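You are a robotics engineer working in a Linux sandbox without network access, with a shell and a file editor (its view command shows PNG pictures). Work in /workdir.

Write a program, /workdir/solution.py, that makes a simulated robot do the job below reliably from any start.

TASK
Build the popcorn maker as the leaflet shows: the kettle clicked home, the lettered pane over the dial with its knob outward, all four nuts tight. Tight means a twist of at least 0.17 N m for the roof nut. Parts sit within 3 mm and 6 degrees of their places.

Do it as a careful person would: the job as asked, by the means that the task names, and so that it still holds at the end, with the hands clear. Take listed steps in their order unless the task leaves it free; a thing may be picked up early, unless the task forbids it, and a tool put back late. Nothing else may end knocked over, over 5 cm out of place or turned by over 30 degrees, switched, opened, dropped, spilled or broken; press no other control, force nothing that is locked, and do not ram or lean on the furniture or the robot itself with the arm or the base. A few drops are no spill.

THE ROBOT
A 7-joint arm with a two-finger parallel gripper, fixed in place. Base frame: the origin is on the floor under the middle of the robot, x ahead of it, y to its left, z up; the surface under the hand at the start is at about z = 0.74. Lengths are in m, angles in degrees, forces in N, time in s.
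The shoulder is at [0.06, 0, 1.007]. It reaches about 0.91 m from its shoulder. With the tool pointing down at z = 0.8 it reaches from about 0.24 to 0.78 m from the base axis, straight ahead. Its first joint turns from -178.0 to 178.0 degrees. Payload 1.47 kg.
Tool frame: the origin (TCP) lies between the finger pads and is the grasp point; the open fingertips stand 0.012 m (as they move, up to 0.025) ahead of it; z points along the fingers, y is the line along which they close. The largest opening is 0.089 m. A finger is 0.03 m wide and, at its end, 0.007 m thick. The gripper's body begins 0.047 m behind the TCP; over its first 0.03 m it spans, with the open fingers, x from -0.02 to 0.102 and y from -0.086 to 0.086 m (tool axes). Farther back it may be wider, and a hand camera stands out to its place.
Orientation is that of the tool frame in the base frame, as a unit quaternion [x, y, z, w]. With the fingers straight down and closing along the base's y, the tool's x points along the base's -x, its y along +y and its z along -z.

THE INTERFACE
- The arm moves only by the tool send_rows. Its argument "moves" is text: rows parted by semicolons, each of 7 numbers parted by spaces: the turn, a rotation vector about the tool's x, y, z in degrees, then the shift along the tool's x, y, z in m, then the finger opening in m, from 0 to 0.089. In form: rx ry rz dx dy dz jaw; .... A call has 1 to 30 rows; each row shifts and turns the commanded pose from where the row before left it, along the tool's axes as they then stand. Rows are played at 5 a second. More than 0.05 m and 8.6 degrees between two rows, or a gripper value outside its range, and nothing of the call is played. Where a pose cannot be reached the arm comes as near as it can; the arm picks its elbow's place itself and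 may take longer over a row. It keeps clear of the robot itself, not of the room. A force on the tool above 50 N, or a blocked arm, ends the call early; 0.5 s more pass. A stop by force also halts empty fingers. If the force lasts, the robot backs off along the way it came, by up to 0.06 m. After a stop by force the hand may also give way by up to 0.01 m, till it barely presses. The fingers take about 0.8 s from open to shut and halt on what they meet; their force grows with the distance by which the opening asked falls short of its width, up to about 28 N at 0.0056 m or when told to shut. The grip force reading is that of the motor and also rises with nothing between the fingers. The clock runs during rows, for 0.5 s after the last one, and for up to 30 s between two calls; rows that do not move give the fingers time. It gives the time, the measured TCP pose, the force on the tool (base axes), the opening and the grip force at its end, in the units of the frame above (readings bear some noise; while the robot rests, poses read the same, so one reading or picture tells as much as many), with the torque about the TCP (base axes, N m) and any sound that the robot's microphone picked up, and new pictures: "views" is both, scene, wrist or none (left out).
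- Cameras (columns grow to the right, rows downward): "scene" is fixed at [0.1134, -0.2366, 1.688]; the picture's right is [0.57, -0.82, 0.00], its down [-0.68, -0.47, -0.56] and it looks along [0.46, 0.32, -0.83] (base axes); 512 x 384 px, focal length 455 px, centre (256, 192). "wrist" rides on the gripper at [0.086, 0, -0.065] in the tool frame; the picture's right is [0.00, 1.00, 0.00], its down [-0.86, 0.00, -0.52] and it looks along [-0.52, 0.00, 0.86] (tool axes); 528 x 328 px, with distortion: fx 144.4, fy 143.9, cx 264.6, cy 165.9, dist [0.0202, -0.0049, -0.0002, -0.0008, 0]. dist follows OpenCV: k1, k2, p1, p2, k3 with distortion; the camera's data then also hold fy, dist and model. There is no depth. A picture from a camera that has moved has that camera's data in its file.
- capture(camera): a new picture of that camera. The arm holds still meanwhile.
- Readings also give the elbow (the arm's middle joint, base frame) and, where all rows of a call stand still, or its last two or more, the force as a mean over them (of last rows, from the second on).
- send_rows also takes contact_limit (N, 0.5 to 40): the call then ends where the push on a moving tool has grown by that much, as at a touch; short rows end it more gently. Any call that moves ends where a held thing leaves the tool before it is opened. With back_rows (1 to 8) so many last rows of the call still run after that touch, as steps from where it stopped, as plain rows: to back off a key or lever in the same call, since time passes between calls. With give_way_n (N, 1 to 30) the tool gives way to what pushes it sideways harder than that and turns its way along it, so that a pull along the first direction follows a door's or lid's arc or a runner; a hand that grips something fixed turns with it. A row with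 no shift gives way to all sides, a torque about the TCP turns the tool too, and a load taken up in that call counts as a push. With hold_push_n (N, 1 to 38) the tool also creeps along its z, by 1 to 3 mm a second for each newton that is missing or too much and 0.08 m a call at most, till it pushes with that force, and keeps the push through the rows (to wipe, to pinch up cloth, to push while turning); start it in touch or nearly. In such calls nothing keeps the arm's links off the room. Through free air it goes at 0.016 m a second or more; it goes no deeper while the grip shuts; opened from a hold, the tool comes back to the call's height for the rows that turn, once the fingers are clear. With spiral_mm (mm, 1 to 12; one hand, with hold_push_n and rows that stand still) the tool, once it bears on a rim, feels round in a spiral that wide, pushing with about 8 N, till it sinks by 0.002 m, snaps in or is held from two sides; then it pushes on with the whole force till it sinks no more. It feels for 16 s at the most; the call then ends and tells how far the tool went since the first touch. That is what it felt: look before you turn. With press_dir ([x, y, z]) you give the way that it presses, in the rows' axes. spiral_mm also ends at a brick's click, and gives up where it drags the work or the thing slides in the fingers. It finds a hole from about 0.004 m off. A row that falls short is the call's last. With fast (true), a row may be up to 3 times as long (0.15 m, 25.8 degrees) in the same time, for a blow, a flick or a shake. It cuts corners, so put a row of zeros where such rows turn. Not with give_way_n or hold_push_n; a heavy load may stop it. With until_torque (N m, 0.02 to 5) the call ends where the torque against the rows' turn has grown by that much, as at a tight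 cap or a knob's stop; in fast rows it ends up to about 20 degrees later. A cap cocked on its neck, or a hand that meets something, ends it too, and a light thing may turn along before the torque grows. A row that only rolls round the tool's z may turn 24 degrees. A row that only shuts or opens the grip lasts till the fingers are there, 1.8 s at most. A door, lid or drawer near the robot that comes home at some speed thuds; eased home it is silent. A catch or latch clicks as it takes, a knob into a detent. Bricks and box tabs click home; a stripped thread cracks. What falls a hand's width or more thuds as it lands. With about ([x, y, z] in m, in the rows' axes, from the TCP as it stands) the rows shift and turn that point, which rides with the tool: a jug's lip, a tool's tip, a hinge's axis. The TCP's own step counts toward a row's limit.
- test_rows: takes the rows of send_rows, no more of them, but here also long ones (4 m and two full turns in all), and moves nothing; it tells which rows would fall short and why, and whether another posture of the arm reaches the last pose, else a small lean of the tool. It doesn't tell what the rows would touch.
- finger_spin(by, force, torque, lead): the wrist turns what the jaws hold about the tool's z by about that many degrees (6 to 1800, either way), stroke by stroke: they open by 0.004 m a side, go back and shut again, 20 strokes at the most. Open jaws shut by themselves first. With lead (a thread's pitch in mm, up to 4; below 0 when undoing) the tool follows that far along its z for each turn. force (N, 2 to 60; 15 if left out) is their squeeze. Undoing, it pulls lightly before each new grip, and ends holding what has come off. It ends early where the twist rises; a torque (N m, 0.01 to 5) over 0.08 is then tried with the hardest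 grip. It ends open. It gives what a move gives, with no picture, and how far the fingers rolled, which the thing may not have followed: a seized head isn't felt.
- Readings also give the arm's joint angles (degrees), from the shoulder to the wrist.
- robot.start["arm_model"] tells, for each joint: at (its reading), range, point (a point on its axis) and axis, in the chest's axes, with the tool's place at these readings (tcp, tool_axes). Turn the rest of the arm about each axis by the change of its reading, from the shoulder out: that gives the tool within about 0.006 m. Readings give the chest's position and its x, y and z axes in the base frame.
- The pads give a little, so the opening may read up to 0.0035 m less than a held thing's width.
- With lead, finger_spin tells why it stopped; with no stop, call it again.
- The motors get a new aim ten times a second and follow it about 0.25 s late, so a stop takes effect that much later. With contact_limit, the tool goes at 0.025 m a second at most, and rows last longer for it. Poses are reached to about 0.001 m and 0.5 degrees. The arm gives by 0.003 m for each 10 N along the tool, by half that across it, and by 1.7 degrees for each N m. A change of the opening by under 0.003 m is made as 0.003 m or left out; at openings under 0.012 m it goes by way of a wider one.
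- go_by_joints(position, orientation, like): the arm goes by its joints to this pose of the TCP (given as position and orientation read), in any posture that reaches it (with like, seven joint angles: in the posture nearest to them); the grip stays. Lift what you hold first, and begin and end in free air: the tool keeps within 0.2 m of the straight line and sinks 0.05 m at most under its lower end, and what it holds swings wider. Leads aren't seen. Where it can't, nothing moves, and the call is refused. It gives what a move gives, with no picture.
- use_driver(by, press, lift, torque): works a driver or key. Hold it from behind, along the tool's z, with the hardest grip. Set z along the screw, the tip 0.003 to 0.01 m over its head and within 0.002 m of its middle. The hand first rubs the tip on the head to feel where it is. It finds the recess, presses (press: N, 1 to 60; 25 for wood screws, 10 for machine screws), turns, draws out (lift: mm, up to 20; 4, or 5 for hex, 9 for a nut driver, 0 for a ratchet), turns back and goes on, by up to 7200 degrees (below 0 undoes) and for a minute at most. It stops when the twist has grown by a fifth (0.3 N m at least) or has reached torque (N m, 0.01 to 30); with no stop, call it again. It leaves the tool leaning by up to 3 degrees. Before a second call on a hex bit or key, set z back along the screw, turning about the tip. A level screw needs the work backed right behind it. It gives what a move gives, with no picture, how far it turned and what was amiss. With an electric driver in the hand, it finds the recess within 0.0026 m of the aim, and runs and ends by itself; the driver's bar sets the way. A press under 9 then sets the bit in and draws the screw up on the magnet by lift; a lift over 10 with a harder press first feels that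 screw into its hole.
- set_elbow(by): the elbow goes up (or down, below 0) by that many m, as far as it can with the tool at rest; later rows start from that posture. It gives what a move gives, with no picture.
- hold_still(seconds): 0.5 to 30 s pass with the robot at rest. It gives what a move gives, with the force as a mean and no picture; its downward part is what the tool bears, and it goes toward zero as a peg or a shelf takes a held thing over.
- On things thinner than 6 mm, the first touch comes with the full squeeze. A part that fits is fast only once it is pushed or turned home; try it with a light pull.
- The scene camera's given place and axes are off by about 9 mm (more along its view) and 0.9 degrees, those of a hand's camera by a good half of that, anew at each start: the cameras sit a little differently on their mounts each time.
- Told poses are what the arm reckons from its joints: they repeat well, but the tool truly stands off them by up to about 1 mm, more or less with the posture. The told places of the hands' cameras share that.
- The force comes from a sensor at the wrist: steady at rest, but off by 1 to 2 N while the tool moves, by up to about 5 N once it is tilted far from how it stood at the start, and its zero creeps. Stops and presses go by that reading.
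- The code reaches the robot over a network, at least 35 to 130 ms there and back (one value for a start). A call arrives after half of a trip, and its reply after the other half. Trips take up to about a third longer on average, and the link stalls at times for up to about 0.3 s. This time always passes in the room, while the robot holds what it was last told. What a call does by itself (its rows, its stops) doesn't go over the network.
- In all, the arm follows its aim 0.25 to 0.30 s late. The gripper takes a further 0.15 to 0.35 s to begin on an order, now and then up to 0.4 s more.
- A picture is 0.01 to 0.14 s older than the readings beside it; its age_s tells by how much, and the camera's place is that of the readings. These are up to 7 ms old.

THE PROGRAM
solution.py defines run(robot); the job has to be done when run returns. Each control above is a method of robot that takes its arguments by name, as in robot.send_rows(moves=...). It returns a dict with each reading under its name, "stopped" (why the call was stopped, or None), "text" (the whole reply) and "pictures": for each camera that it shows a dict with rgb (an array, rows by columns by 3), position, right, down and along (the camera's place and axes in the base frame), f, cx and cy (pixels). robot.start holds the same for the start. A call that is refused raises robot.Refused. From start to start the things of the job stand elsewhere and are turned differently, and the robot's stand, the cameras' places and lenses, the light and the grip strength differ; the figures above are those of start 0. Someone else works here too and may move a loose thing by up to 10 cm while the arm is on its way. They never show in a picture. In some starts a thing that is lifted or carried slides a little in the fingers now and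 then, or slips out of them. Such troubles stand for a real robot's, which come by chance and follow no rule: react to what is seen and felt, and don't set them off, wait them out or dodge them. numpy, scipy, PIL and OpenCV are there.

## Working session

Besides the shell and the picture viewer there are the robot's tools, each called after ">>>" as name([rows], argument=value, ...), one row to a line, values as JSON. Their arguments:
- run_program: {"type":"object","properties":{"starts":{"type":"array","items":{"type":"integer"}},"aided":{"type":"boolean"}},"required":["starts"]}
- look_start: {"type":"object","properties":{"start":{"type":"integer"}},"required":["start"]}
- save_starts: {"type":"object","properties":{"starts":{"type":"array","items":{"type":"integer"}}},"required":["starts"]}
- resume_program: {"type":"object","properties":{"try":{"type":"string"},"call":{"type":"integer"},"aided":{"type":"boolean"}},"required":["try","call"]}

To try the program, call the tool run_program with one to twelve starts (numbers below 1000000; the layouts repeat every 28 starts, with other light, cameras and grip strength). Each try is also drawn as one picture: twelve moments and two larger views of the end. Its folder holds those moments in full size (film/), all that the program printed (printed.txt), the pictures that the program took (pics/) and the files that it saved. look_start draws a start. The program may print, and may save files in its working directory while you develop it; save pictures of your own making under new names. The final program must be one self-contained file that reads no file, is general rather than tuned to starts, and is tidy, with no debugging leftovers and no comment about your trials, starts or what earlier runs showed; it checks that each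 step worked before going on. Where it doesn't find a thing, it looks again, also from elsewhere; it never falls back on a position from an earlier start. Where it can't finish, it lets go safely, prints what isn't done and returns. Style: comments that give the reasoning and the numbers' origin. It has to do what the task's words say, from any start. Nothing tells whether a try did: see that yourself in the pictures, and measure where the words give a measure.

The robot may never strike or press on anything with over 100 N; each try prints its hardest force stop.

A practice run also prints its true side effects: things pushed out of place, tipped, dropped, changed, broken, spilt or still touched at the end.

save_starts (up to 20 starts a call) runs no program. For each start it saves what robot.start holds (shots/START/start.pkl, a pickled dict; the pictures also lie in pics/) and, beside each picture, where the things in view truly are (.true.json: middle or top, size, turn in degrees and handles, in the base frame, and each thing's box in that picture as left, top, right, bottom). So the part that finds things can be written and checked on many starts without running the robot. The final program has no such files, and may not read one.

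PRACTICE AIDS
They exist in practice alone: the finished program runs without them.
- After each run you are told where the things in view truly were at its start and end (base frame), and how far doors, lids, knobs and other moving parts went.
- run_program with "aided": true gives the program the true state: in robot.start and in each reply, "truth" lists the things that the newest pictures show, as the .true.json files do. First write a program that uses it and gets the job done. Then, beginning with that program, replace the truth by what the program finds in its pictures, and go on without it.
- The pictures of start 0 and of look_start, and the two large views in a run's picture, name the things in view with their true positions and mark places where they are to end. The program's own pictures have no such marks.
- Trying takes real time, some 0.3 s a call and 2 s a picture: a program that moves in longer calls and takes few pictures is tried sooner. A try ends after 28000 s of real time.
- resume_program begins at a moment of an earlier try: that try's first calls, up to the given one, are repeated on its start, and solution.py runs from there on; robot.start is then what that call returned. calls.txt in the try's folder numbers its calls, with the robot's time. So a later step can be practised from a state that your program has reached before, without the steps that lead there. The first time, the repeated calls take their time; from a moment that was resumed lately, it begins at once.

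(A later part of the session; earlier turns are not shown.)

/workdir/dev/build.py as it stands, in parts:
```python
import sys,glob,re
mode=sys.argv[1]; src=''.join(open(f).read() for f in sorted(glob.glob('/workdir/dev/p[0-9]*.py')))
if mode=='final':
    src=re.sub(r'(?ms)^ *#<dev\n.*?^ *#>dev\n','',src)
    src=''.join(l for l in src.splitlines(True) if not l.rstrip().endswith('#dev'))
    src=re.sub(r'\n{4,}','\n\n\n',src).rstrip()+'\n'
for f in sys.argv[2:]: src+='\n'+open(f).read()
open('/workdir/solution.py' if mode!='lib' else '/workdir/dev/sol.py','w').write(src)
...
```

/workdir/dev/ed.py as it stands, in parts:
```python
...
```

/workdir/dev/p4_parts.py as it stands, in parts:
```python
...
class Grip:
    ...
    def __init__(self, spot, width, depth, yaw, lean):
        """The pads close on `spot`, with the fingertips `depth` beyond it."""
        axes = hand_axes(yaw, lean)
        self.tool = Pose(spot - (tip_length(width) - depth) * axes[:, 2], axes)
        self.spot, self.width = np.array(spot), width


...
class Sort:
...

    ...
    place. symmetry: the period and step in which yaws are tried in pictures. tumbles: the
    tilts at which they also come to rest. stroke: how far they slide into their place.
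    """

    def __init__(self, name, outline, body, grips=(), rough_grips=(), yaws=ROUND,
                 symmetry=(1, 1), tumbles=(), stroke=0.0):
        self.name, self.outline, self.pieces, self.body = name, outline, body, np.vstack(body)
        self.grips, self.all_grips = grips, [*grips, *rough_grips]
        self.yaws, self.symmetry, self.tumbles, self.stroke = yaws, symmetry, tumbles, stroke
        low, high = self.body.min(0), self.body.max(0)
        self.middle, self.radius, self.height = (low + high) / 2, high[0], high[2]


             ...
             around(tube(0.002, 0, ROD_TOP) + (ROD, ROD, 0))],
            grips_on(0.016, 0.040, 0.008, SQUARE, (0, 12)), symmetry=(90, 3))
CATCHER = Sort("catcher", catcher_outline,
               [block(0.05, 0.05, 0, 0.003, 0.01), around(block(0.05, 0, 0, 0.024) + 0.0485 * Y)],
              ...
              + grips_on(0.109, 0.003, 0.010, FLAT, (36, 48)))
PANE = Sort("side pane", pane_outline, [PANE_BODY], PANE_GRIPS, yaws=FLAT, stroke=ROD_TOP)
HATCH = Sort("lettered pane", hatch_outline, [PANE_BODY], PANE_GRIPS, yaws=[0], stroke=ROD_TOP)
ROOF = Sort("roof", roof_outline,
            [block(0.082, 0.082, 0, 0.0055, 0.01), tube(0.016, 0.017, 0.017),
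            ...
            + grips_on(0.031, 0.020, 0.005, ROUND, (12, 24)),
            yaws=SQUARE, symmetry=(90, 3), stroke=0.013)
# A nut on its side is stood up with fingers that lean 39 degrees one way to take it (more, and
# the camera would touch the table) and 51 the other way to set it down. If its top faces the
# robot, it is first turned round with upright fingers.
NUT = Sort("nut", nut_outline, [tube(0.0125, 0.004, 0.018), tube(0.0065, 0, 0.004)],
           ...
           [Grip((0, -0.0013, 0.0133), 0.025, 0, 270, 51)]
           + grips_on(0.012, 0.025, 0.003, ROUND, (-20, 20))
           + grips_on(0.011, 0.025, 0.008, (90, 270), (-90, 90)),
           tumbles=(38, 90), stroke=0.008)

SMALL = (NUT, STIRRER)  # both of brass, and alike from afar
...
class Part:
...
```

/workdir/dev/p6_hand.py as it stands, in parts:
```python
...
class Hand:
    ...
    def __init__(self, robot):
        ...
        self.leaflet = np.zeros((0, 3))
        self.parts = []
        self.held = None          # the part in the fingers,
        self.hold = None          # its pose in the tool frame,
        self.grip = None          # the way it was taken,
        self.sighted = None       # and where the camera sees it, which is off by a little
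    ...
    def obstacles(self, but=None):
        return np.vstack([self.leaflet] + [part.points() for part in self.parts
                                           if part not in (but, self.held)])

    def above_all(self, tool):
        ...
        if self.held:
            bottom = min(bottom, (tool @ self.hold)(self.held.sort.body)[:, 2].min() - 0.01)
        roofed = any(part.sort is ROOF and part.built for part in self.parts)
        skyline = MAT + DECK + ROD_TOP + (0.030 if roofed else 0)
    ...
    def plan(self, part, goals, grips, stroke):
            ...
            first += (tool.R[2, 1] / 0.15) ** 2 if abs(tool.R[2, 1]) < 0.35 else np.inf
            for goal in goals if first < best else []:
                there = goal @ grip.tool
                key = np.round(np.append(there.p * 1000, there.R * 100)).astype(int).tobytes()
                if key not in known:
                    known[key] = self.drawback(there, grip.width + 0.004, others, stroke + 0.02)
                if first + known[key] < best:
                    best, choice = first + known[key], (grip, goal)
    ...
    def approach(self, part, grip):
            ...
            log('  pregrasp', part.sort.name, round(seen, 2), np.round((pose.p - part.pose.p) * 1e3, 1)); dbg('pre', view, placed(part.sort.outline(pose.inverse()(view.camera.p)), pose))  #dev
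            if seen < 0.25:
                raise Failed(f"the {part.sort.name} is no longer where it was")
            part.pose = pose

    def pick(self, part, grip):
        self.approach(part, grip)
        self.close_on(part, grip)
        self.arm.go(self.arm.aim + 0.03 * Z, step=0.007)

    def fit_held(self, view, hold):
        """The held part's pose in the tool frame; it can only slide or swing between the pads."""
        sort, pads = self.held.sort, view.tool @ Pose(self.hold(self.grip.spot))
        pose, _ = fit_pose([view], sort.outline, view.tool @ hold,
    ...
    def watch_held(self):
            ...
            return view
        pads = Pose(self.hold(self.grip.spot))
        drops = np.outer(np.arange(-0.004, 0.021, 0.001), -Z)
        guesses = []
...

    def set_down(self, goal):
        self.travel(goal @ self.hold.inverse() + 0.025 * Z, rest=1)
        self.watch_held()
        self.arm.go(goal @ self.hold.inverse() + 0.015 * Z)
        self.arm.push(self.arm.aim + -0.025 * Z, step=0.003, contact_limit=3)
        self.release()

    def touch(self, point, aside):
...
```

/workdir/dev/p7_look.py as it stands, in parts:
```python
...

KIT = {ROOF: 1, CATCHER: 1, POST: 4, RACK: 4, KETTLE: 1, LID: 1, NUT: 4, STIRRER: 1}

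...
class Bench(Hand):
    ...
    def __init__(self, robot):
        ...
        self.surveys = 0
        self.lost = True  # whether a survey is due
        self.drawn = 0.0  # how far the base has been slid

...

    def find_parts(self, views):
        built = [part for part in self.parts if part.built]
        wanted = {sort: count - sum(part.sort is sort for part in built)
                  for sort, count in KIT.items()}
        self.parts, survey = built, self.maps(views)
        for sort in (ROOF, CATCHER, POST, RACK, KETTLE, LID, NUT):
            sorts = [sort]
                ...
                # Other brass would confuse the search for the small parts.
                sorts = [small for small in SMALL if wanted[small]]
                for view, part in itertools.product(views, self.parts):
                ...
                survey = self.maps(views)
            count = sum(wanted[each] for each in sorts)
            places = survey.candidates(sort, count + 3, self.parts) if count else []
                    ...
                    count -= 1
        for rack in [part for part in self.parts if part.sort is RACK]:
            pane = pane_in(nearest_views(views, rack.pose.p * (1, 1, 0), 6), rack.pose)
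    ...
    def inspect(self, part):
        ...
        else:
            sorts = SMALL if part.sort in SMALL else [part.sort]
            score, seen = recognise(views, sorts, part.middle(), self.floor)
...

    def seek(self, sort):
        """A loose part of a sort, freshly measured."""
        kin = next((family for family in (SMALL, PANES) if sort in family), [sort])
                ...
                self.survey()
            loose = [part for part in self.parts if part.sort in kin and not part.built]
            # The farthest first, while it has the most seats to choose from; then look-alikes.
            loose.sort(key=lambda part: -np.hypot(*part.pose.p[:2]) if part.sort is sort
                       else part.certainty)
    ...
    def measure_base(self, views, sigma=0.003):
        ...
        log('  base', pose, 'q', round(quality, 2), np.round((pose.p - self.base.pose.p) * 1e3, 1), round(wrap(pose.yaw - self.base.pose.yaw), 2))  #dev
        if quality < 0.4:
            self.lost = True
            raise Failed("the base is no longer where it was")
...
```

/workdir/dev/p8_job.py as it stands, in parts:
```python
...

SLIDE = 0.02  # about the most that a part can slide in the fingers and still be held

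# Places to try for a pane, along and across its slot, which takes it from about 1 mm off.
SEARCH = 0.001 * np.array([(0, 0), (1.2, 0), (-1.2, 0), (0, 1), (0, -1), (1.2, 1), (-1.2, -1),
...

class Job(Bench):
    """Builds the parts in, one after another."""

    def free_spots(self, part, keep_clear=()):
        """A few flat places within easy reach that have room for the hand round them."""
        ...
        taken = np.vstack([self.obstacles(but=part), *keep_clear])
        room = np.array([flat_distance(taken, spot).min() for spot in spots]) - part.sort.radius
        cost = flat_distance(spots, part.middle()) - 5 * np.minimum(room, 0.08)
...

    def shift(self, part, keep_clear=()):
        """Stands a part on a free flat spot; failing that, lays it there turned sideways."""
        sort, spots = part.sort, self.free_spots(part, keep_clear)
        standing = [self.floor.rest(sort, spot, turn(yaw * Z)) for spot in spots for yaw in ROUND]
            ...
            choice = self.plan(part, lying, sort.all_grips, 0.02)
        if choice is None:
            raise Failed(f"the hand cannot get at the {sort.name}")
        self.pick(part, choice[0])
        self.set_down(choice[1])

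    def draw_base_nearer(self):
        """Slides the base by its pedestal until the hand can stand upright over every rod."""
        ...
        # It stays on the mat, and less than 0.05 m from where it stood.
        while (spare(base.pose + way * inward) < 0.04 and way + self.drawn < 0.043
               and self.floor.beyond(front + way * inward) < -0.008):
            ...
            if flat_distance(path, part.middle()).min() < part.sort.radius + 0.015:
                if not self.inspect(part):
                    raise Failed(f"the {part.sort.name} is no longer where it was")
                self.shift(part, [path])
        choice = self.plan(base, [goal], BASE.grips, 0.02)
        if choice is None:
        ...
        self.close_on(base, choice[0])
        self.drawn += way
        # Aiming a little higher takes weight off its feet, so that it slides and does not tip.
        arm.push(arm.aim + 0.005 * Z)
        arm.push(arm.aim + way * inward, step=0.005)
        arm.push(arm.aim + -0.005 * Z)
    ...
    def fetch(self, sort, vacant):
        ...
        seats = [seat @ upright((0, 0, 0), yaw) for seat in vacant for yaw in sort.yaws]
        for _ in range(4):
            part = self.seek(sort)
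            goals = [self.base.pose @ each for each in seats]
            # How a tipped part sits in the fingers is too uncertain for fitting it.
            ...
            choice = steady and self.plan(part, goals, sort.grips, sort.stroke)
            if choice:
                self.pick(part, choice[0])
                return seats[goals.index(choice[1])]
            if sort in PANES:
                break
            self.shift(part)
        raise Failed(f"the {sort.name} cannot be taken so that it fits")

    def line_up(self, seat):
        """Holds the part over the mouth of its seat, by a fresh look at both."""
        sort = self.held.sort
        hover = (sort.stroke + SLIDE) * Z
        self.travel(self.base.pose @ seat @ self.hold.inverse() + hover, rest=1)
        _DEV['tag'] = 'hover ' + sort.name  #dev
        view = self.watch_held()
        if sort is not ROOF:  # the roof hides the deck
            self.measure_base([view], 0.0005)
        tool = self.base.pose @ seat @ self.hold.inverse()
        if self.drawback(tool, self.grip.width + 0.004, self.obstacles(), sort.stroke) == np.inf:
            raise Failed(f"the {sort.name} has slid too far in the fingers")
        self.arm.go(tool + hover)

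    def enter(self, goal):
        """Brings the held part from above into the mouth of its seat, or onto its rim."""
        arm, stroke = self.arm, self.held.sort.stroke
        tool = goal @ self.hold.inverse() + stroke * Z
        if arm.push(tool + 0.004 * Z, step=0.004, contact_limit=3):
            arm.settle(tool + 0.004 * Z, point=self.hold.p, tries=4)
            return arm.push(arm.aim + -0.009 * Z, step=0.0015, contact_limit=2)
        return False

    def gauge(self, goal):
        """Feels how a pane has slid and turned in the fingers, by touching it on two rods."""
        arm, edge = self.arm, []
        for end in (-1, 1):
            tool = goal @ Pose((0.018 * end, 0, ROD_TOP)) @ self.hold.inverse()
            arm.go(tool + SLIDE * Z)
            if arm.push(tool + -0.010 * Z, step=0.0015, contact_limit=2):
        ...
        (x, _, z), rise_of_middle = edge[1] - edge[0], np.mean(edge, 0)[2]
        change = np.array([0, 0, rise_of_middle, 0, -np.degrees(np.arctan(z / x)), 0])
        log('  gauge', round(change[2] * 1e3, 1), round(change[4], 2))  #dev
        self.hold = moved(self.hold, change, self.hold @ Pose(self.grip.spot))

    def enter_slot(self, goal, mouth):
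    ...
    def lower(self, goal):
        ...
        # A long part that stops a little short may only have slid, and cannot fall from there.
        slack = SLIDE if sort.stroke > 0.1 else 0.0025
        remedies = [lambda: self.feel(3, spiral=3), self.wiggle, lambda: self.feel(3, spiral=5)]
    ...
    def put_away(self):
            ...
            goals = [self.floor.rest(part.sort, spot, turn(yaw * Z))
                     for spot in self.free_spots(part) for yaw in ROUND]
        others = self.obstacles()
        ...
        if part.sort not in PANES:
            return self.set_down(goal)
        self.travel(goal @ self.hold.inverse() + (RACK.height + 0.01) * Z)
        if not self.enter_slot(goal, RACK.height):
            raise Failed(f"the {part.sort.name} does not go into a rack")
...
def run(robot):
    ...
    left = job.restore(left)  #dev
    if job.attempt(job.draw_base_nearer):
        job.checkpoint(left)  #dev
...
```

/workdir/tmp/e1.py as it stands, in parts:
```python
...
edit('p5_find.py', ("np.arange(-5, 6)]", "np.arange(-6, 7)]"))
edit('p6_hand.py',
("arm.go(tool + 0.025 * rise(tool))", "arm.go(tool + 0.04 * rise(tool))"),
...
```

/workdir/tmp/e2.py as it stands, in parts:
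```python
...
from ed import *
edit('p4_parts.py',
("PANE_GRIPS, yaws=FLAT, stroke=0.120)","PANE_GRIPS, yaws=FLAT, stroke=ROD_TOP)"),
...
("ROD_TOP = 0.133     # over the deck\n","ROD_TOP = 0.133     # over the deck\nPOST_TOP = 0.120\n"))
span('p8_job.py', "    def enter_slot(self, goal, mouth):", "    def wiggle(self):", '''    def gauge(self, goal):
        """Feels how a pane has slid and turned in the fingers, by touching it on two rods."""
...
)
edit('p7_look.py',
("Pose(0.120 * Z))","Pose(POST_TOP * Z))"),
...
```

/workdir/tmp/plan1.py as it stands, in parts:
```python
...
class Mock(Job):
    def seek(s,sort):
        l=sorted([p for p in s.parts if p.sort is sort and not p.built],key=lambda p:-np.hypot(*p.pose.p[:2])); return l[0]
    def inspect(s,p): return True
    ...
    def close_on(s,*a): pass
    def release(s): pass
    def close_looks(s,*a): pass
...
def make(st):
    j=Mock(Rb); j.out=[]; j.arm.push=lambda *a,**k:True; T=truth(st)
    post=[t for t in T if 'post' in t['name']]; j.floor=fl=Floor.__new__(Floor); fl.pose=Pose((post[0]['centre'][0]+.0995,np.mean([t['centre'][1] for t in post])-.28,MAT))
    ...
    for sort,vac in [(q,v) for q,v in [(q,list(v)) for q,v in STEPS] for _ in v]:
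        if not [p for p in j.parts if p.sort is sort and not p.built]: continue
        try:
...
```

```bash
cd /workdir && cp -r dev dev_026 && python3 - <<'E'
import sys; sys.path.insert(0,'dev')
from ed import *
edit('p4_parts.py',
("""        axes = hand_axes(yaw, lean)
        self.tool = Pose(spot - (tip_length(width) - depth) * axes[:, 2], axes)
""","""        axes = hand_axes(yaw, lean)
        self.pads = (tip_length(width) - depth) * Z  # that spot in the tool frame
        self.tool = Pose(spot - axes @ self.pads, axes)
"""),
("""    tilts at which they also come to rest. stroke: how far they slide into their place.
""","""    tilts at which they also come to rest. stroke: how far they go down into their place.
    slide: the most that they can slide in the fingers and still be held. fringe: further
    points that the hand keeps clear of once they are built in.
"""),
("""                 symmetry=(1, 1), tumbles=(), stroke=0.0):
""","""                 symmetry=(1, 1), tumbles=(), stroke=0.0, slide=0.02, fringe=np.zeros((0, 3))):
"""),
("""        low, high = self.body.min(0), self.body.max(0)
""","""        self.slide, self.fringe = slide, fringe
        low, high = self.body.min(0), self.body.max(0)
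"""),
("""            grips_on(0.016, 0.040, 0.008, SQUARE, (0, 12)), symmetry=(90, 3))
""","""            grips_on(0.016, 0.040, 0.008, SQUARE, (0, 12)), symmetry=(90, 3),
            fringe=block(0, 0.07, -0.04, -0.01) + 0.091 * X)  # the dial
"""),
("""PANE = Sort("side pane", pane_outline, [PANE_BODY], PANE_GRIPS, yaws=FLAT, stroke=ROD_TOP)
HATCH = Sort("lettered pane", hatch_outline, [PANE_BODY], PANE_GRIPS, yaws=[0], stroke=ROD_TOP)
""","""PANE = Sort("side pane", pane_outline, [PANE_BODY], PANE_GRIPS, yaws=FLAT, stroke=ROD_TOP,
            slide=0.034)
HATCH = Sort("lettered pane", hatch_outline, [PANE_BODY], PANE_GRIPS, yaws=[0], stroke=ROD_TOP,
             slide=0.034)
"""),
("""            yaws=SQUARE, symmetry=(90, 3), stroke=0.013)
""","""            yaws=SQUARE, symmetry=(90, 3), stroke=0.013,
            # A hand that comes from above cannot get under the eaves.
            fringe=around(block(0.082, 0, -POST_TOP, 0, 0.01) + 0.082 * Y))
"""))
edit('p6_hand.py',
("""        self.parts = []
        self.held = None """,
"""        self.parts = []
        self.lost = True          # whether a survey is due
        self.misses = []          # tool poses at which a grip went wrong
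        self.held = None """),
("""        return np.vstack([self.leaflet] + [part.points() for part in self.parts
                                           if part not in (but, self.held)])
""","""        parts = [part for part in self.parts if part not in (but, self.held)]
        return np.vstack([self.leaflet] + [part.points() for part in parts]
                         + [part.pose(part.sort.fringe) for part in parts if part.built])
"""),
("""            bottom = min(bottom, (tool @ self.hold)(self.held.sort.body)[:, 2].min() - 0.01)
""","""            sort = self.held.sort
            bottom = min(bottom, (tool @ self.hold)(sort.body)[:, 2].min() - sort.slide + 0.01)
"""),
("""            for goal in goals if first < best else []:
""","""            first += 4 * sum(np.linalg.norm(miss.p - tool.p) < 0.015
                             and np.linalg.norm(rotvec(miss.R @ tool.R.T)) < 40
                             for miss in self.misses)
            for goal in goals if first < best else []:
"""),
("""known[key] = self.drawback(there, grip.width + 0.004, others, stroke + 0.02)""",
 """known[key] = self.drawback(there, grip.width + 0.004, others,
                                               stroke + part.sort.slide)"""),
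("""            if seen < 0.25:
""","""            if seen < 0.25:
                self.lost = True
"""),
("""        self.approach(part, grip)
        self.close_on(part, grip)
        self.arm.go(""","""        self.misses.append(part.pose @ grip.tool)
        self.approach(part, grip)
        self.close_on(part, grip)
        self.misses.pop()
        self.arm.go("""),
("view.tool @ Pose(self.hold(self.grip.spot))","view.tool @ Pose(self.grip.pads)"),
("        pads = Pose(self.hold(self.grip.spot))\n","        pads = Pose(self.grip.pads)\n"),
)
edit('p7_look.py',
("KIT = {ROOF: 1, CATCHER: 1, POST: 4, RACK: 4, KETTLE: 1, LID: 1, NUT: 4, STIRRER: 1}",
 "KIT = {ROOF: 1, CATCHER: 1, POST: 4, RACK: 4, KETTLE: 1, LID: 1, NUT: 4, STIRRER: 1, PANE: 3,\n       HATCH: 1}"),
("        self.lost = True  # whether a survey is due\n",""),
("""    def find_parts(self, views):
        built = [part for part in self.parts if part.built]
        wanted = {sort: count - sum(part.sort is sort for part in built)
                  for sort, count in KIT.items()}
        self.parts, survey = built, self.maps(views)
""","""    def wanted(self, *sorts):
        \"\"\"How many parts of these sorts are not built in yet.\"\"\"
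        return (sum(KIT[sort] for sort in sorts)
                - sum(part.built and part.sort in sorts for part in self.parts))

    def find_parts(self, views):
        self.parts, survey = [part for part in self.parts if part.built], self.maps(views)
"""),
("if wanted[small]]","if self.wanted(small)]"),
("count = sum(wanted[each] for each in sorts)","count = self.wanted(*sorts)"),
("for rack in [part for part in self.parts if part.sort is RACK]:","for rack in [part for part in self.parts if part.sort is RACK and self.wanted(*PANES)]:"),
("sorts = SMALL if part.sort in SMALL else [part.sort]","sorts = list(filter(self.wanted, SMALL)) if part.sort in SMALL else [part.sort]"),
('''    def seek(self, sort):
        """A loose part of a sort, freshly measured."""''','''    def seek(self, sort, passed=()):
        """A loose part of a sort, other than those `passed` over, freshly measured."""'''),
("""            loose = [part for part in self.parts if part.sort in kin and not part.built]
""","""            loose = [part for part in self.parts
                     if part.sort in kin and not part.built and part not in passed]
"""),
("        if quality < 0.4:\n            self.lost","        if quality < 0.25:\n            self.lost"),
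)
edit('p8_job.py',
("SLIDE = 0.02  # about the most that a part can slide in the fingers and still be held\n\n",""),
("way + self.drawn < 0.043","way + self.drawn < 0.039"),
("hover = (sort.stroke + SLIDE) * Z","hover = (sort.stroke + sort.slide) * Z"),
("slack = SLIDE if","slack = sort.slide if"),
("""        arm, edge = self.arm, []
""","""        arm, edge, clear = self.arm, [], self.held.sort.slide * Z
"""),
("arm.go(tool + SLIDE * Z)","arm.go(tool + clear)"),
("""        change = np.array([0, 0, rise_of_middle, 0, -np.degrees(np.arctan(z / x)), 0])
        log('  gauge', round(change[2] * 1e3, 1), round(change[4], 2))  #dev
        self.hold = moved(self.hold, change, self.hold @ Pose(self.grip.spot))
""","""        swing = np.array([0, 0, 0, 0, -np.degrees(np.arctan(z / x)), 0])
        log('  gauge', round(rise_of_middle * 1e3, 1), round(swing[4], 2))  #dev
        self.hold = moved(self.hold @ Pose(rise_of_middle * Z), swing,
                          Pose(self.grip.pads, self.hold.R))
"""),
("(RACK.height + 0.01) * Z)","(RACK.height + part.sort.slide) * Z)"),
)
E
grep -n "SLIDE" dev/p*.py; python3 dev/build.py lib && time python3 tmp/plan1.py 2>&1 | cut -c1-220
```

```text
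0 [0.04  0.    0.038] stir:9.6/0 side:3.8/12 3s
1 [0.028 0.014 0.041] stir:4.3/0 side:5.1/36 lett:5.2/12 2s
2 [0.04  0.006 0.043] stir:4.2/0 side:6.2/36 2s
3 [0.036 0.009 0.043] stir:4.9/0 lid:3.3/0 side:5.0/24 >> nut:5.9/39 >> 3s
4 [0.036 0.009 0.043] stir:4.3/0 side:5.0/24 3s
5 [0.016 0.027 0.042] >> stir:4.3/0 side:5.0/24 nut:3.8/20 >> 6s
6 [0.04  0.006 0.043] stir:4.2/0 side:6.2/36 >> nut:6.0/39 >> FAIL the hand cannot get at the nut 3s
7 [0.    0.056 0.056] >> stir:4.2/0 nut:5.3/0 4s
8 [0.036 0.009 0.043] stir:4.2/0 side:5.0/24 3s
9 [0.04  0.    0.038] >> >> stir:4.3/0 side:3.8/12 5s
10 [0.036 0.009 0.043] >> stir:4.3/0 side:5.0/24 3s
11 [0.032 0.013 0.043] kett:3.1/17 >> stir:4.2/0 side:3.2/24 FAIL the side pane cannot be taken so that it fits nut:3.8/44 >> >> 6s
12 [0.036 0.006 0.04 ] >> >> stir:4.2/0 side:4.3/12 5s
13 [0.036 0.009 0.043] stir:4.2/0 side:5.0/24 nut:6.6/39 >> 3s
14 [0.04  0.006 0.043] stir:4.2/0 side:6.2/36 3s
15 [0.036 0.009 0.043] stir:4.2/0 side:5.0/24 3s
16 [0.04  0.    0.038] stir:4.2/0 FAIL the hand cannot get at the lid side:3.8/12 3s
17 [0.    0.105 0.105] stir:4.3/0 3s
18 [0.036 0.009 0.043] stir:4.2/0 3s
19 [0.036 0.009 0.043] >> stir:4.3/0 side:5.0/24 3s
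20 [0.    0.076 0.076] >> stir:4.3/0 3s
21 [0.04  0.006 0.043] >> stir:4.3/0 side:6.2/36 4s
22 [0.036 0.009 0.043] stir:4.2/0 side:5.0/24 2s
23 [0.036 0.009 0.043] stir:4.3/0 FAIL the side pane cannot be taken so that it fits nut:6.6/39 >> 3s
24 [ 0.04  -0.012  0.026] stir:4.2/0 side:4.2/24 2s
25 [0.024 0.021 0.043] >> stir:4.3/0 lett:5.6/24 4s
26 [0.032 0.012 0.042] stir:4.2/0 side:10.1/48 side:5.6/24 2s
27 [0.036 0.009 0.043] stir:7.1/0 side:5.0/24 3s
real	1m33.969s
user	1m32.586s
sys	0m0.690s
```

```bash
cd /workdir && cat > tmp/m11.py <<'E'
import sys; sys.path.insert(0,'/workdir/tmp')
from plan1 import *
for st in map(int,sys.argv[1:]):
    j=make(st); j.draw_base_nearer()
    for sort,vac in [(q,v) for q,v in [(q,list(v)) for q,v in STEPS[:5]] for _ in v]:
        try: seat=j.fetch(sort,vac); vac.remove(min(vac,key=lambda e:flat_distance(e.p,seat.p))); j.held.pose=j.base.pose@seat; j.held.built=True; j.held=None
        except Failed: pass
    print(st,'base',j.base.pose)
    for p in [p for p in j.parts if p.sort is PANE]:
        row=[]
        for s in STEPS[5][1]:
            for sl in (.02,.034):
                PANE.slide=sl
                c=j.plan(p,[j.base.pose@s@upright((0,0,0),y) for y in FLAT],PANE.grips,PANE.stroke); row.append(f"{L[-1][3]:.1f}/{c and round(180-c[0].tool.tilt)}")
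            row.append('|')
        print('  ',p.pose,*row)
E
python3 tmp/m11.py 11 23 26 2 24
```

```text
11 base <0.6360 -0.0095 0.7980 yaw -180.0 tilt 0.0>
   <0.7285 -0.3300 0.7480 yaw 90.0 tilt 2.5> 3.2/24 3.2/24 | 6.0/24 inf/None | 3.2/24 3.2/24 |
   <0.6635 -0.3300 0.7480 yaw 90.0 tilt 2.5> 0.4/0 0.4/0 | 3.3/0 inf/None | 0.4/0 0.4/0 |
   <0.5985 -0.3300 0.7480 yaw 90.0 tilt 2.5> 0.3/0 0.3/0 | 3.2/0 inf/None | 0.3/0 0.3/0 |
23 base <0.6353 0.0264 0.7980 yaw 94.0 tilt 0.0>
   <0.7285 -0.2800 0.7480 yaw 90.0 tilt 2.5> 3.0/12 3.0/12 | 2.4/12 2.4/12 | 5.1/24 inf/None |
   <0.6635 -0.2800 0.7480 yaw 90.0 tilt 2.5> 0.7/0 0.7/0 | 0.3/0 0.3/0 | 3.2/0 inf/None |
   <0.5985 -0.2800 0.7480 yaw 90.0 tilt 2.5> 0.7/0 0.7/0 | 0.3/0 0.3/0 | 3.2/0 inf/None |
26 base <0.6336 0.0427 0.7980 yaw 97.0 tilt 0.0>
   <0.7785 -0.2300 0.7480 yaw 90.0 tilt 2.5> 10.1/48 10.1/48 | inf/None inf/None | 12.0/48 12.6/48 |
   <0.7135 -0.2300 0.7480 yaw 90.0 tilt 2.5> 1.0/0 1.0/0 | 0.6/0 0.6/0 | 3.4/0 5.5/24 |
   <0.6485 -0.2300 0.7480 yaw 90.0 tilt 2.5> 0.7/0 0.7/0 | 0.3/0 0.3/0 | 3.1/0 5.6/24 |
2 base <0.6282 -0.0561 0.7980 yaw -180.0 tilt 0.0>
   <0.7285 -0.3800 0.7480 yaw 90.0 tilt 2.5> inf/None inf/None | 5.7/36 6.2/36 | inf/None inf/None |
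   <0.6635 -0.3800 0.7480 yaw 90.0 tilt 2.5> 1.2/12 1.2/12 | 2.9/12 3.7/12 | 1.2/12 1.2/12 |
   <0.5985 -0.3800 0.7480 yaw 90.0 tilt 2.5> 0.2/0 0.2/0 | 2.4/0 3.6/12 | 0.2/0 0.2/0 |
24 base <0.6290 0.1310 0.7980 yaw -180.0 tilt 0.0>
   <0.7285 -0.1800 0.7480 yaw 90.0 tilt 2.5> 0.6/0 0.6/0 | 3.4/12 4.1/24 | 0.6/0 0.7/0 |
   <0.6635 -0.1800 0.7480 yaw 90.0 tilt 2.5> 0.4/0 0.4/0 | 3.4/12 4.2/24 | 0.4/0 0.4/0 |
   <0.5985 -0.1800 0.7480 yaw 90.0 tilt 2.5> 0.4/0 0.4/0 | 3.4/12 4.2/24 | 0.4/0 0.4/0 |
```

```bash
cd /workdir && python3 - <<'E'
import sys; sys.path.insert(0,'dev')
from ed import *
edit('p6_hand.py',
("""known[key] = self.drawback(there, grip.width + 0.004, others,
                                               stroke + part.sort.slide)""","""known[key] = self.drawback(there, grip.width + 0.004, others, stroke + 0.02)"""),
("""    def set_down(self, goal):
        self.travel(goal @ self.hold.inverse() + 0.025 * Z, rest=1)
        self.watch_held()
        self.arm.go(goal @ self.hold.inverse() + 0.015 * Z)
        self.arm.push(self.arm.aim + -0.025 * Z, step=0.003, contact_limit=3)
        self.release()
""","""    def set_down(self, goal):
        \"\"\"Carries the held part to a goal, and lowers it there until it touches.\"\"\"
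        self.travel(goal @ self.hold.inverse() + 0.025 * Z, rest=1)
        self.watch_held()
        self.arm.go(goal @ self.hold.inverse() + 0.015 * Z)
        self.arm.push(self.arm.aim + -0.025 * Z, step=0.003, contact_limit=3)
"""))
edit('p4_parts.py',
("""           + grips_on(0.011, 0.025, 0.008, (90, 270), (-90, 90)),
""","""           + grips_on(0.011, 0.025, 0.008, (90, 270), (-90, 90))
           + grips_on(0.011, 0.025, 0.004, (90, 270), (-115, -65, 65, 115)),
"""),
("robot, it is first turned round with upright fingers.","robot, it is first turned round with fingers that are more nearly upright."))
edit('p8_job.py',
('''        """Stands a part on a free flat spot; failing that, lays it there turned sideways."""
''','''        """Stands a part on a free flat spot, or else lays it there turned. False if it cannot."""
'''),
("""        if choice is None:
            raise Failed(f"the hand cannot get at the {sort.name}")
        self.pick(part, choice[0])
        self.set_down(choice[1])
""","""        if choice:
            self.pick(part, choice[0])
            self.set_down(choice[1])
            self.release()
        return bool(choice)

    def rake(self, part):
        \"\"\"Pushes a part that the hand cannot get at to where it can, with a post as a rake.\"\"\"
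        arm, sort, post = self.arm, part.sort, self.seek(POST)
        others, beyond = self.obstacles(but=part), self.floor.beyond
        for way, heading in itertools.product((0.06, 0.10, 0.14, 0.18), ROUND):
            ahead = level(heading)
            track = part.middle() + np.outer(spread(-sort.radius - 0.022, way), ahead)
            there = part.pose + way * ahead
            # Nothing may be in the way, and the part cannot be pushed up onto the mat.
            if (min(flat_distance(others, spot).min() for spot in track) < sort.radius + 0.01
                    or beyond(part.middle()) > max(0, beyond(track[-1]) + 0.003)
                    or min(self.drawback(there @ grip.tool, grip.width + 0.016, others, 0.05)
                           for grip in sort.all_grips) > 2):
                continue
            starts = [self.floor.rest(POST, track[0], turn((heading + yaw) * Z)) for yaw in SQUARE]
            grip, start = self.plan(post, starts, POST.grips, 0.02) or (None, None)
            if grip and self.drawback(start @ grip.tool + way * ahead, 0.024, others, 0.02) < 9:
                self.pick(post, grip)
                self.set_down(start)
                arm.go(arm.aim + (self.floor.height(track, 0.012).max() - start.p[2] + 0.003) * Z)
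                arm.push(arm.aim + (way + 0.012) * ahead, step=0.005, contact_limit=4)
                arm.go(arm.aim + -0.005 * ahead)
                part.pose = there
                return self.put_away()
        raise Failed(f"the hand cannot get at the {sort.name}")
"""),
("spare(base.pose + way * inward) < 0.04 and","spare(base.pose + way * inward) < 0.05 and"),
("""                if not self.inspect(part):
                    raise Failed(f"the {part.sort.name} is no longer where it was")
                self.shift(part, [path])
""","""                if not (self.inspect(part) and self.shift(part, [path])):
                    self.lost = True
                    raise Failed(f"the {part.sort.name} could not be taken out of the base's way")
"""),
("""        for _ in range(4):
            part = self.seek(sort)
""","""        passed = []  # parts that the hand cannot get at, perhaps until a neighbour is gone
        for _ in range(6):
            part = self.seek(sort, passed)
"""),
("""            if sort in PANES:
                break
            self.shift(part)
""","""            if sort not in PANES and self.shift(part):
                continue
            if len(passed) + 1 < len(vacant):
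                passed.append(part)
            elif sort is not POST and self.wanted(POST):
                self.rake(part)
            else:
                break
"""),
("        self.travel(self.base.pose @ seat @ self.hold.inverse() + hover, rest=1)","        self.travel(within_reach(self.base.pose @ seat @ self.hold.inverse() + hover), rest=1)"),
("        self.arm.go(tool + hover)\n","        self.arm.go(within_reach(tool + hover))\n"),
("""            arm.go(tool + clear)
            if arm.push(tool + -0.010 * Z, step=0.0015, contact_limit=2):
""","""            arm.go(within_reach(tool + clear))
            if all(arm.push(tool + z * Z, step=0.0015, contact_limit=2) for z in (0.015, -0.010)):
"""),
("            arm.go(tool + clear)\n","            arm.go(arm.aim + 0.005 * Z, within_reach(tool + clear))\n"),
("""            return self.set_down(goal)
""","""            self.set_down(goal)
            return self.release()
"""),
)
E
sed -i 's/def seek(s,sort):/def seek(s,sort,passed=()):/; s/if p.sort is sort and not p.built\],key/if p.sort is sort and not p.built and p not in passed],key/; s/def set_down(s,goal): s.held.pose=goal; s.held=None; s.out.append(.>>.)/def set_down(s,goal): s.goal=goal; s.out.append(">>")\n    def put_away(s): s.held=None; s.out.append("raked")/; s/def release(s): pass/def release(s):\n        if s.held: s.held.pose=s.goal; s.held=None/; s/j.arm.push=lambda \*a,\*\*k:True;/j.arm.push=j.arm.go=lambda *a,**k:True;/' tmp/plan1.py
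sed -i 's/if not \[p for p in j.parts if p.sort is sort and not p.built\]: continue/n=len([p for p in j.parts if p.sort is sort and not p.built])\n        if not n: continue\n        del vac[:len(vac)-n]/' tmp/plan1.py
python3 dev/build.py lib && time python3 tmp/plan1.py 2>&1 | cut -c1-220
```

```text
0 [0.04  0.    0.038] stir:9.6/0 2s
1 [0.04  0.014 0.052] stir:4.3/0 side:5.1/36 2s
2 [0.04  0.006 0.043] stir:4.2/0 side:5.7/36 2s
3 [0.04  0.009 0.047] >> stir:4.2/0 lid:3.3/0 >> nut:5.9/39 >> 3s
4 [0.04  0.009 0.047] stir:4.3/0 2s
5 [0.028 0.027 0.054] >> stir:4.3/0 FAIL the nut cannot be taken so that it fits 5s
6 [0.04  0.006 0.043] stir:4.2/0 side:5.7/36 >> nut:6.0/39 >> FAIL the nut cannot be taken so that it fits 3s
7 [0.    0.056 0.056] >> stir:4.2/0 nut:5.3/0 3s
8 [0.04  0.009 0.047] stir:4.2/0 2s
9 [0.04  0.    0.038] >> >> stir:4.3/0 3s
10 [0.04  0.009 0.047] >> stir:4.3/0 2s
11 [0.04  0.013 0.05 ] kett:3.1/17 >> stir:4.2/0 side:3.2/24 nut:3.8/44 >> nut:5.6/20 >> 4s
12 [0.04  0.006 0.044] >> >> stir:4.2/0 3s
13 [0.04  0.009 0.047] stir:4.2/0 nut:6.6/39 >> 2s
14 [0.04  0.006 0.043] stir:4.2/0 side:5.7/36 2s
15 [0.04  0.009 0.047] stir:4.2/0 2s
16 [0.04  0.    0.038] stir:4.2/0 >> raked >> 3s
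17 [0.    0.105 0.105] stir:4.3/0 2s
18 [0.04  0.009 0.046] stir:4.2/0 1s
19 [0.04  0.009 0.047] >> stir:4.3/0 nut:3.6/0 2s
20 [0.    0.076 0.076] >> stir:4.3/0 2s
21 [0.04  0.006 0.043] >> stir:4.3/0 side:5.7/36 3s
22 [0.04  0.009 0.047] stir:4.2/0 2s
23 [0.04  0.009 0.046] stir:4.3/0 nut:6.6/39 >> 2s
24 [ 0.04  -0.012  0.026] stir:4.2/0 side:3.4/12 1s
25 [0.032 0.021 0.051] >> stir:4.3/0 2s
26 [0.036 0.012 0.046] stir:4.2/0 side:10.1/48 nut:4.3/0 2s
27 [0.04  0.009 0.047] stir:7.1/0 2s
real	1m4.790s
user	1m3.:00s
sys	0m0.945s
```

```bash
cd /workdir && cat > tmp/m12.py <<'E'
import sys; sys.path.insert(0,'/workdir/tmp')
from plan1 import *
j=make(0); j.parts=[j.base]; j.base.pose=upright((.63,0,.798),180)
for sort,seats in STEPS[:-1]:
    for s in seats:
        p=Part(sort,j.base.pose@s); p.built=True; j.parts.append(p)
j.floor.pose=Pose((.62,0,MAT))
O=j.obstacles()
for name,R in [('up',np.eye(3))]+[(f'ly{h}',turn((h+90)*Z)@turn(90*X)) for h in (180,150,120,90,0)]:
    print(name, end=': ')
    for where,dirn in (('front',-X),('fr+5',-X),('side',Y)):
        print(where,end=' ')
        for d in (.02,.03,.04,.05,.06,.08):
            c=j.base.pose.p*(1,1,0)+dirn*(.082+d)+(.05*Y if where=='fr+5' else 0)
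            pose=j.floor.rest(NUT,c,R)
            v=min(j.drawback(pose@g.tool,g.width+.016,O,.05) if abs((pose@g.tool).R[2,1])<.35 else np.inf for g in (NUT.grips if name=='up' else NUT.all_grips))
            print(f'{v:.1f}',end=' ')
    print()
for st in range(28):
    j=make(st); j.draw_base_nearer()
    print(st,[(round((np.abs(j.base.pose.inverse()(p.middle())[:2]).max()-.082)*1e3),round(p.pose.tilt)) for p in j.parts if p.sort is NUT and np.abs(j.base.pose.inverse()(p.middle())[:2]).max()<.17],end='; ')
E
python3 tmp/m12.py
```

```text
up: front inf inf inf inf 6.3 0.1 fr+5 inf inf inf inf 6.4 0.0 side inf inf inf inf 4.1 0.0 
ly180: front inf inf inf inf inf inf fr+5 inf inf inf inf inf inf side inf inf inf inf inf 0.4 
ly150: front inf 6.0 inf inf inf inf fr+5 inf 6.0 2.1 2.5 inf inf side inf inf inf 2.2 1.8 0.0 
ly120: front inf inf inf 2.0 1.7 inf fr+5 inf inf 3.9 1.7 1.2 inf side 5.2 1.8 1.3 1.3 1.3 0.8 
ly90: front inf inf inf inf inf inf fr+5 inf inf inf inf 2.4 inf side 1.7 1.1 1.1 1.1 1.1 0.2 
ly0: front inf inf inf inf inf inf fr+5 inf inf inf inf inf inf side inf inf inf inf inf 0.4 
0 [(82, 0)]; 1 []; 2 [(78, 0)]; 3 [(83, 90)]; 4 []; 5 [(34, 0), (70, 0)]; 6 [(87, 90), (82, 90)]; 7 [(57, 0)]; 8 [(62, 0)]; 9 []; 10 [(82, 0)]; 11 [(31, 0)]; 12 []; 13 []; 14 []; 15 []; 16 []; 17 []; 18 []; 19 [(62, 0)]; 20 []; 21 []; 22 [(54, 0)]; 23 []; 24 []; 25 []; 26 [(86, 0), (63, 0)]; 27 []; 
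```

```bash
cd /workdir && python3 - <<'E'
import sys; sys.path.insert(0,'dev')
from ed import *
edit('p4_parts.py',
("""           + grips_on(0.012, 0.025, 0.003, ROUND, (-20, 20))
""","""           + grips_on(0.012, 0.025, 0.003, ROUND, (-20, 20))
           + grips_on(0.014, 0.025, 0.004, ROUND, (-35, 35))
"""))
span('p8_job.py','    def free_spots','        room = np.array','''    def beside(self, site, points):
        """How far points lie from the maker when it stands at `site`."""
        return np.abs(site.inverse()(points)[..., :2]).max(-1) - BASE.radius

    def free_spots(self, part, site):
        """A few flat places within easy reach that have room for the hand round them."""
        spots = flat_grid((0.38, -0.45), (0.62, 0.45), 0.02).reshape(-1, 3)
        spots = spots[(np.abs(self.floor.beyond(spots)) > part.sort.radius + 0.012)
                      & (np.abs(np.hypot(*spots.T[:2]) - 0.52) < 0.1)
                      & (self.floor.beyond(spots) < 0.14)
                      & (self.beside(site, spots) > 0.11)]
        taken = self.obstacles(but=part)
''')
span('p8_job.py','    def draw_base_nearer','        choice = self.plan(base,','''    def site(self):
        """Where to build: so near that the hand can stand upright over every rod."""
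        def spare(pose):
            axes = hand_axes(heading_of(pose.p))
            return min(wrist_state(Pose(pose(rod + 0.17 * Z), axes))[0] for rod in RODS)

        base = self.base
        inward = -level(heading_of(base.pose.p - SHOULDER))
        front, way = max(base.points(), key=lambda point: point @ inward), 0.0
        # The base stays on the mat, and well within 0.05 m of where it stood.
        while (spare(base.pose + way * inward) < 0.05 and way + self.drawn < 0.039
               and self.floor.beyond(front + way * inward) < -0.008):
            way += 0.004
        log('draw', way, spare(base.pose), spare(base.pose + way * inward))  #dev
        return base.pose + (way if way > 0.01 else 0) * inward

    def clear_site(self):
        """Takes away what is in the base's way, and nuts that the maker would overshadow."""
        site = self.site()
        for _ in range(6):
            def in_the_way(part):
                if part.sort is NUT:  # the hand is 0.07 m to a side, and 0.10 m at its camera
                    return self.beside(site, part.middle()) < (0.105 if part.pose.tilt > 4 else 0.07)
                return self.beside(site, part.points()).min() < min(
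                    0.012, self.beside(self.base.pose, part.points()).min() - 0.001)

            part = next(filter(in_the_way, self.parts[1:]), None)
            if part is None:
                return
            if not self.inspect(part):
                self.lost = True
                raise Failed(f"the {part.sort.name} is no longer where it was")
            if not self.shift(part, site):
                raise Failed(f"the hand cannot get at the {part.sort.name}")

    def draw_base_nearer(self):
        """Slides the base to the site by its pedestal."""
        arm, base, goal = self.arm, self.base, self.site()
        way = goal.p - base.pose.p
        if not way.any():
            return
''')
edit('p8_job.py',
("def shift(self, part, keep_clear=()):","def shift(self, part, site):"),
("self.free_spots(part, keep_clear)","self.free_spots(part, site)"),
("self.shift(part):","self.shift(part, self.base.pose):"),
("for spot in self.free_spots(part) for","for spot in self.free_spots(part, self.base.pose) for"),
("self.drawn += way\n","self.drawn += np.linalg.norm(way)\n"),
("arm.push(arm.aim + way * inward, step=0.005)","arm.push(arm.aim + way, step=0.005)"),
)
E
sed -n '/def draw_base_nearer/,/def fetch/p' dev/p8_job.py
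```

```text
    def draw_base_nearer(self):
        """Slides the base to the site by its pedestal."""
        arm, base, goal = self.arm, self.base, self.site()
        way = goal.p - base.pose.p
        if not way.any():
            return
        choice = self.plan(base, [goal], BASE.grips, 0.02)
        if choice is None:
            raise Failed("the hand cannot get at the base")
        self.approach(base, choice[0])
        self.close_on(base, choice[0])
        self.drawn += np.linalg.norm(way)
        # Aiming a little higher takes weight off its feet, so that it slides and does not tip.
        arm.push(arm.aim + 0.005 * Z)
        arm.push(arm.aim + way, step=0.005)
        arm.push(arm.aim + -0.005 * Z)
        self.release()
        base.pose = goal
        self.measure_base(self.close_looks(base))

    def fetch(self, sort, vacant):
```

```bash
cd /workdir && python3 - <<'E'
import sys; sys.path.insert(0,'dev')
from ed import *
span('p8_job.py','    def site(self)','        choice = self.plan(base,','''    def site(self, parts=()):
        """Where to build: so near that the hand can stand upright over every rod."""
        def spare(pose):
            axes = hand_axes(heading_of(pose.p))
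            return min(wrist_state(Pose(pose(rod + 0.17 * Z), axes))[0] for rod in RODS)

        base = self.base
        inward = -level(heading_of(base.pose.p - SHOULDER))
        front, way = max(base.points(), key=lambda point: point @ inward), 0.0
        # The base stays on the mat, well within 0.05 m of where it stood, and short of `parts`.
        while (spare(base.pose + way * inward) < 0.05 and way + self.drawn < 0.039
               and self.floor.beyond(front + way * inward) < -0.008
               and not any(self.in_the_way(part, base.pose + way * inward) for part in parts)):
            way += 0.004
        log('draw', way, spare(base.pose), spare(base.pose + way * inward))  #dev
        return base.pose + (way if way > 0.01 else 0) * inward

    def in_the_way(self, part, site):
        now, then = (beside(pose, part.points()).min() for pose in (self.base.pose, site))
        return then < min(0.012, now - 0.001)

    def prepare(self):
        """Clears the site, and slides the base there by its pedestal."""
        arm, base, site = self.arm, self.base, self.site()
        for part in self.parts[1:]:
            # Nuts come last, when the maker stands tall. Beside it the hand then needs 0.07 m,
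            # and more for a nut that lies, which leaves no choice of where the camera goes.
            room = (0.105 if part.pose.tilt > 4 else 0.07) if part.sort is NUT else 0
            if beside(site, part.middle()) < room or self.in_the_way(part, site):
                if not self.inspect(part):
                    self.lost = True
                    raise Failed(f"the {part.sort.name} is no longer where it was")
                self.shift(part, site)
        goal = self.site(self.parts[1:])
        way = goal.p - base.pose.p
        if not way.any():
            return
''')
span('p8_job.py','    def beside(self','    def free_spots','')
edit('p8_job.py',("self.beside(site, spots)","beside(site, spots)"),("job.draw_base_nearer","job.prepare"),
("""class Job(Bench):""",'''def beside(site, points):
    """How far points lie from the maker when it stands at `site`."""
    return np.abs(site.inverse()(points)[..., :2]).max(-1) - BASE.radius


class Job(Bench):'''))
E
sed -i 's/draw_base_nearer/prepare/' tmp/plan1.py tmp/m1[012].py; python3 dev/build.py lib && time python3 tmp/plan1.py 2>&1 | cut -c1-220
```

```text
0 [0.04  0.    0.038] stir:9.6/0 1s
1 [0.04  0.014 0.052] stir:4.3/0 side:5.1/36 1s
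2 [0.04  0.006 0.043] stir:4.2/0 side:5.7/36 1s
3 [0.04  0.009 0.047] >> stir:5.7/0 lid:3.3/0 nut:5.9/39 >> 2s
4 [0.04  0.009 0.047] stir:4.3/0 1s
5 [0.028 0.027 0.054] >> >> stir:4.3/0 3s
6 [0.04  0.006 0.043] >> >> stir:4.2/0 side:5.7/36 nut:5.9/39 >> nut:5.8/39 >> 3s
7 [0.    0.056 0.056] nut:3.4/0 >> >> stir:4.2/0 3s
8 [0.04  0.009 0.047] >> stir:4.2/0 2s
9 [0.04  0.    0.038] >> >> stir:4.3/0 3s
10 [0.04  0.009 0.047] >> stir:4.3/0 2s
11 [0.04  0.013 0.05 ] >> kett:3.1/17 >> stir:4.2/0 side:3.2/24 >> 4s
12 [0.04  0.006 0.044] >> >> stir:4.2/0 4s
13 [0.04  0.009 0.047] nut:6.7/39 >> stir:4.2/0 2s
14 [0.04  0.006 0.043] stir:4.2/0 side:5.7/36 1s
15 [0.04  0.009 0.047] stir:4.2/0 1s
16 [0.04  0.    0.038] stir:4.2/0 >> raked >> 3s
17 [0.    0.105 0.105] stir:4.3/0 2s
18 [0.04  0.009 0.046] stir:4.2/0 1s
19 [0.04  0.009 0.047] >> >> stir:4.3/0 3s
20 [0.    0.076 0.076] >> stir:4.3/0 3s
21 [0.04  0.006 0.043] stir:7.7/0 side:5.7/36 2s
22 [0.04  0.009 0.047] >> stir:4.2/0 3s
23 [0.04  0.009 0.046] stir:4.3/0 nut:6.7/39 >> 2s
24 [ 0.04  -0.012  0.026] stir:4.2/0 side:3.4/12 2s
25 [0.032 0.021 0.051] >> stir:4.3/0 2s
26 [0.036 0.012 0.046] >> stir:4.2/0 side:10.1/48 3s
27 [0.04  0.009 0.047] stir:7.1/0 2s
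real	1m2.628s
user	1m2.489s
sys	0m0.321s
```

```bash
cd /workdir && python3 dev/build.py dev && python3 -c "import ast;ast.parse(open('solution.py').read())"
```

```text
(no output)
```

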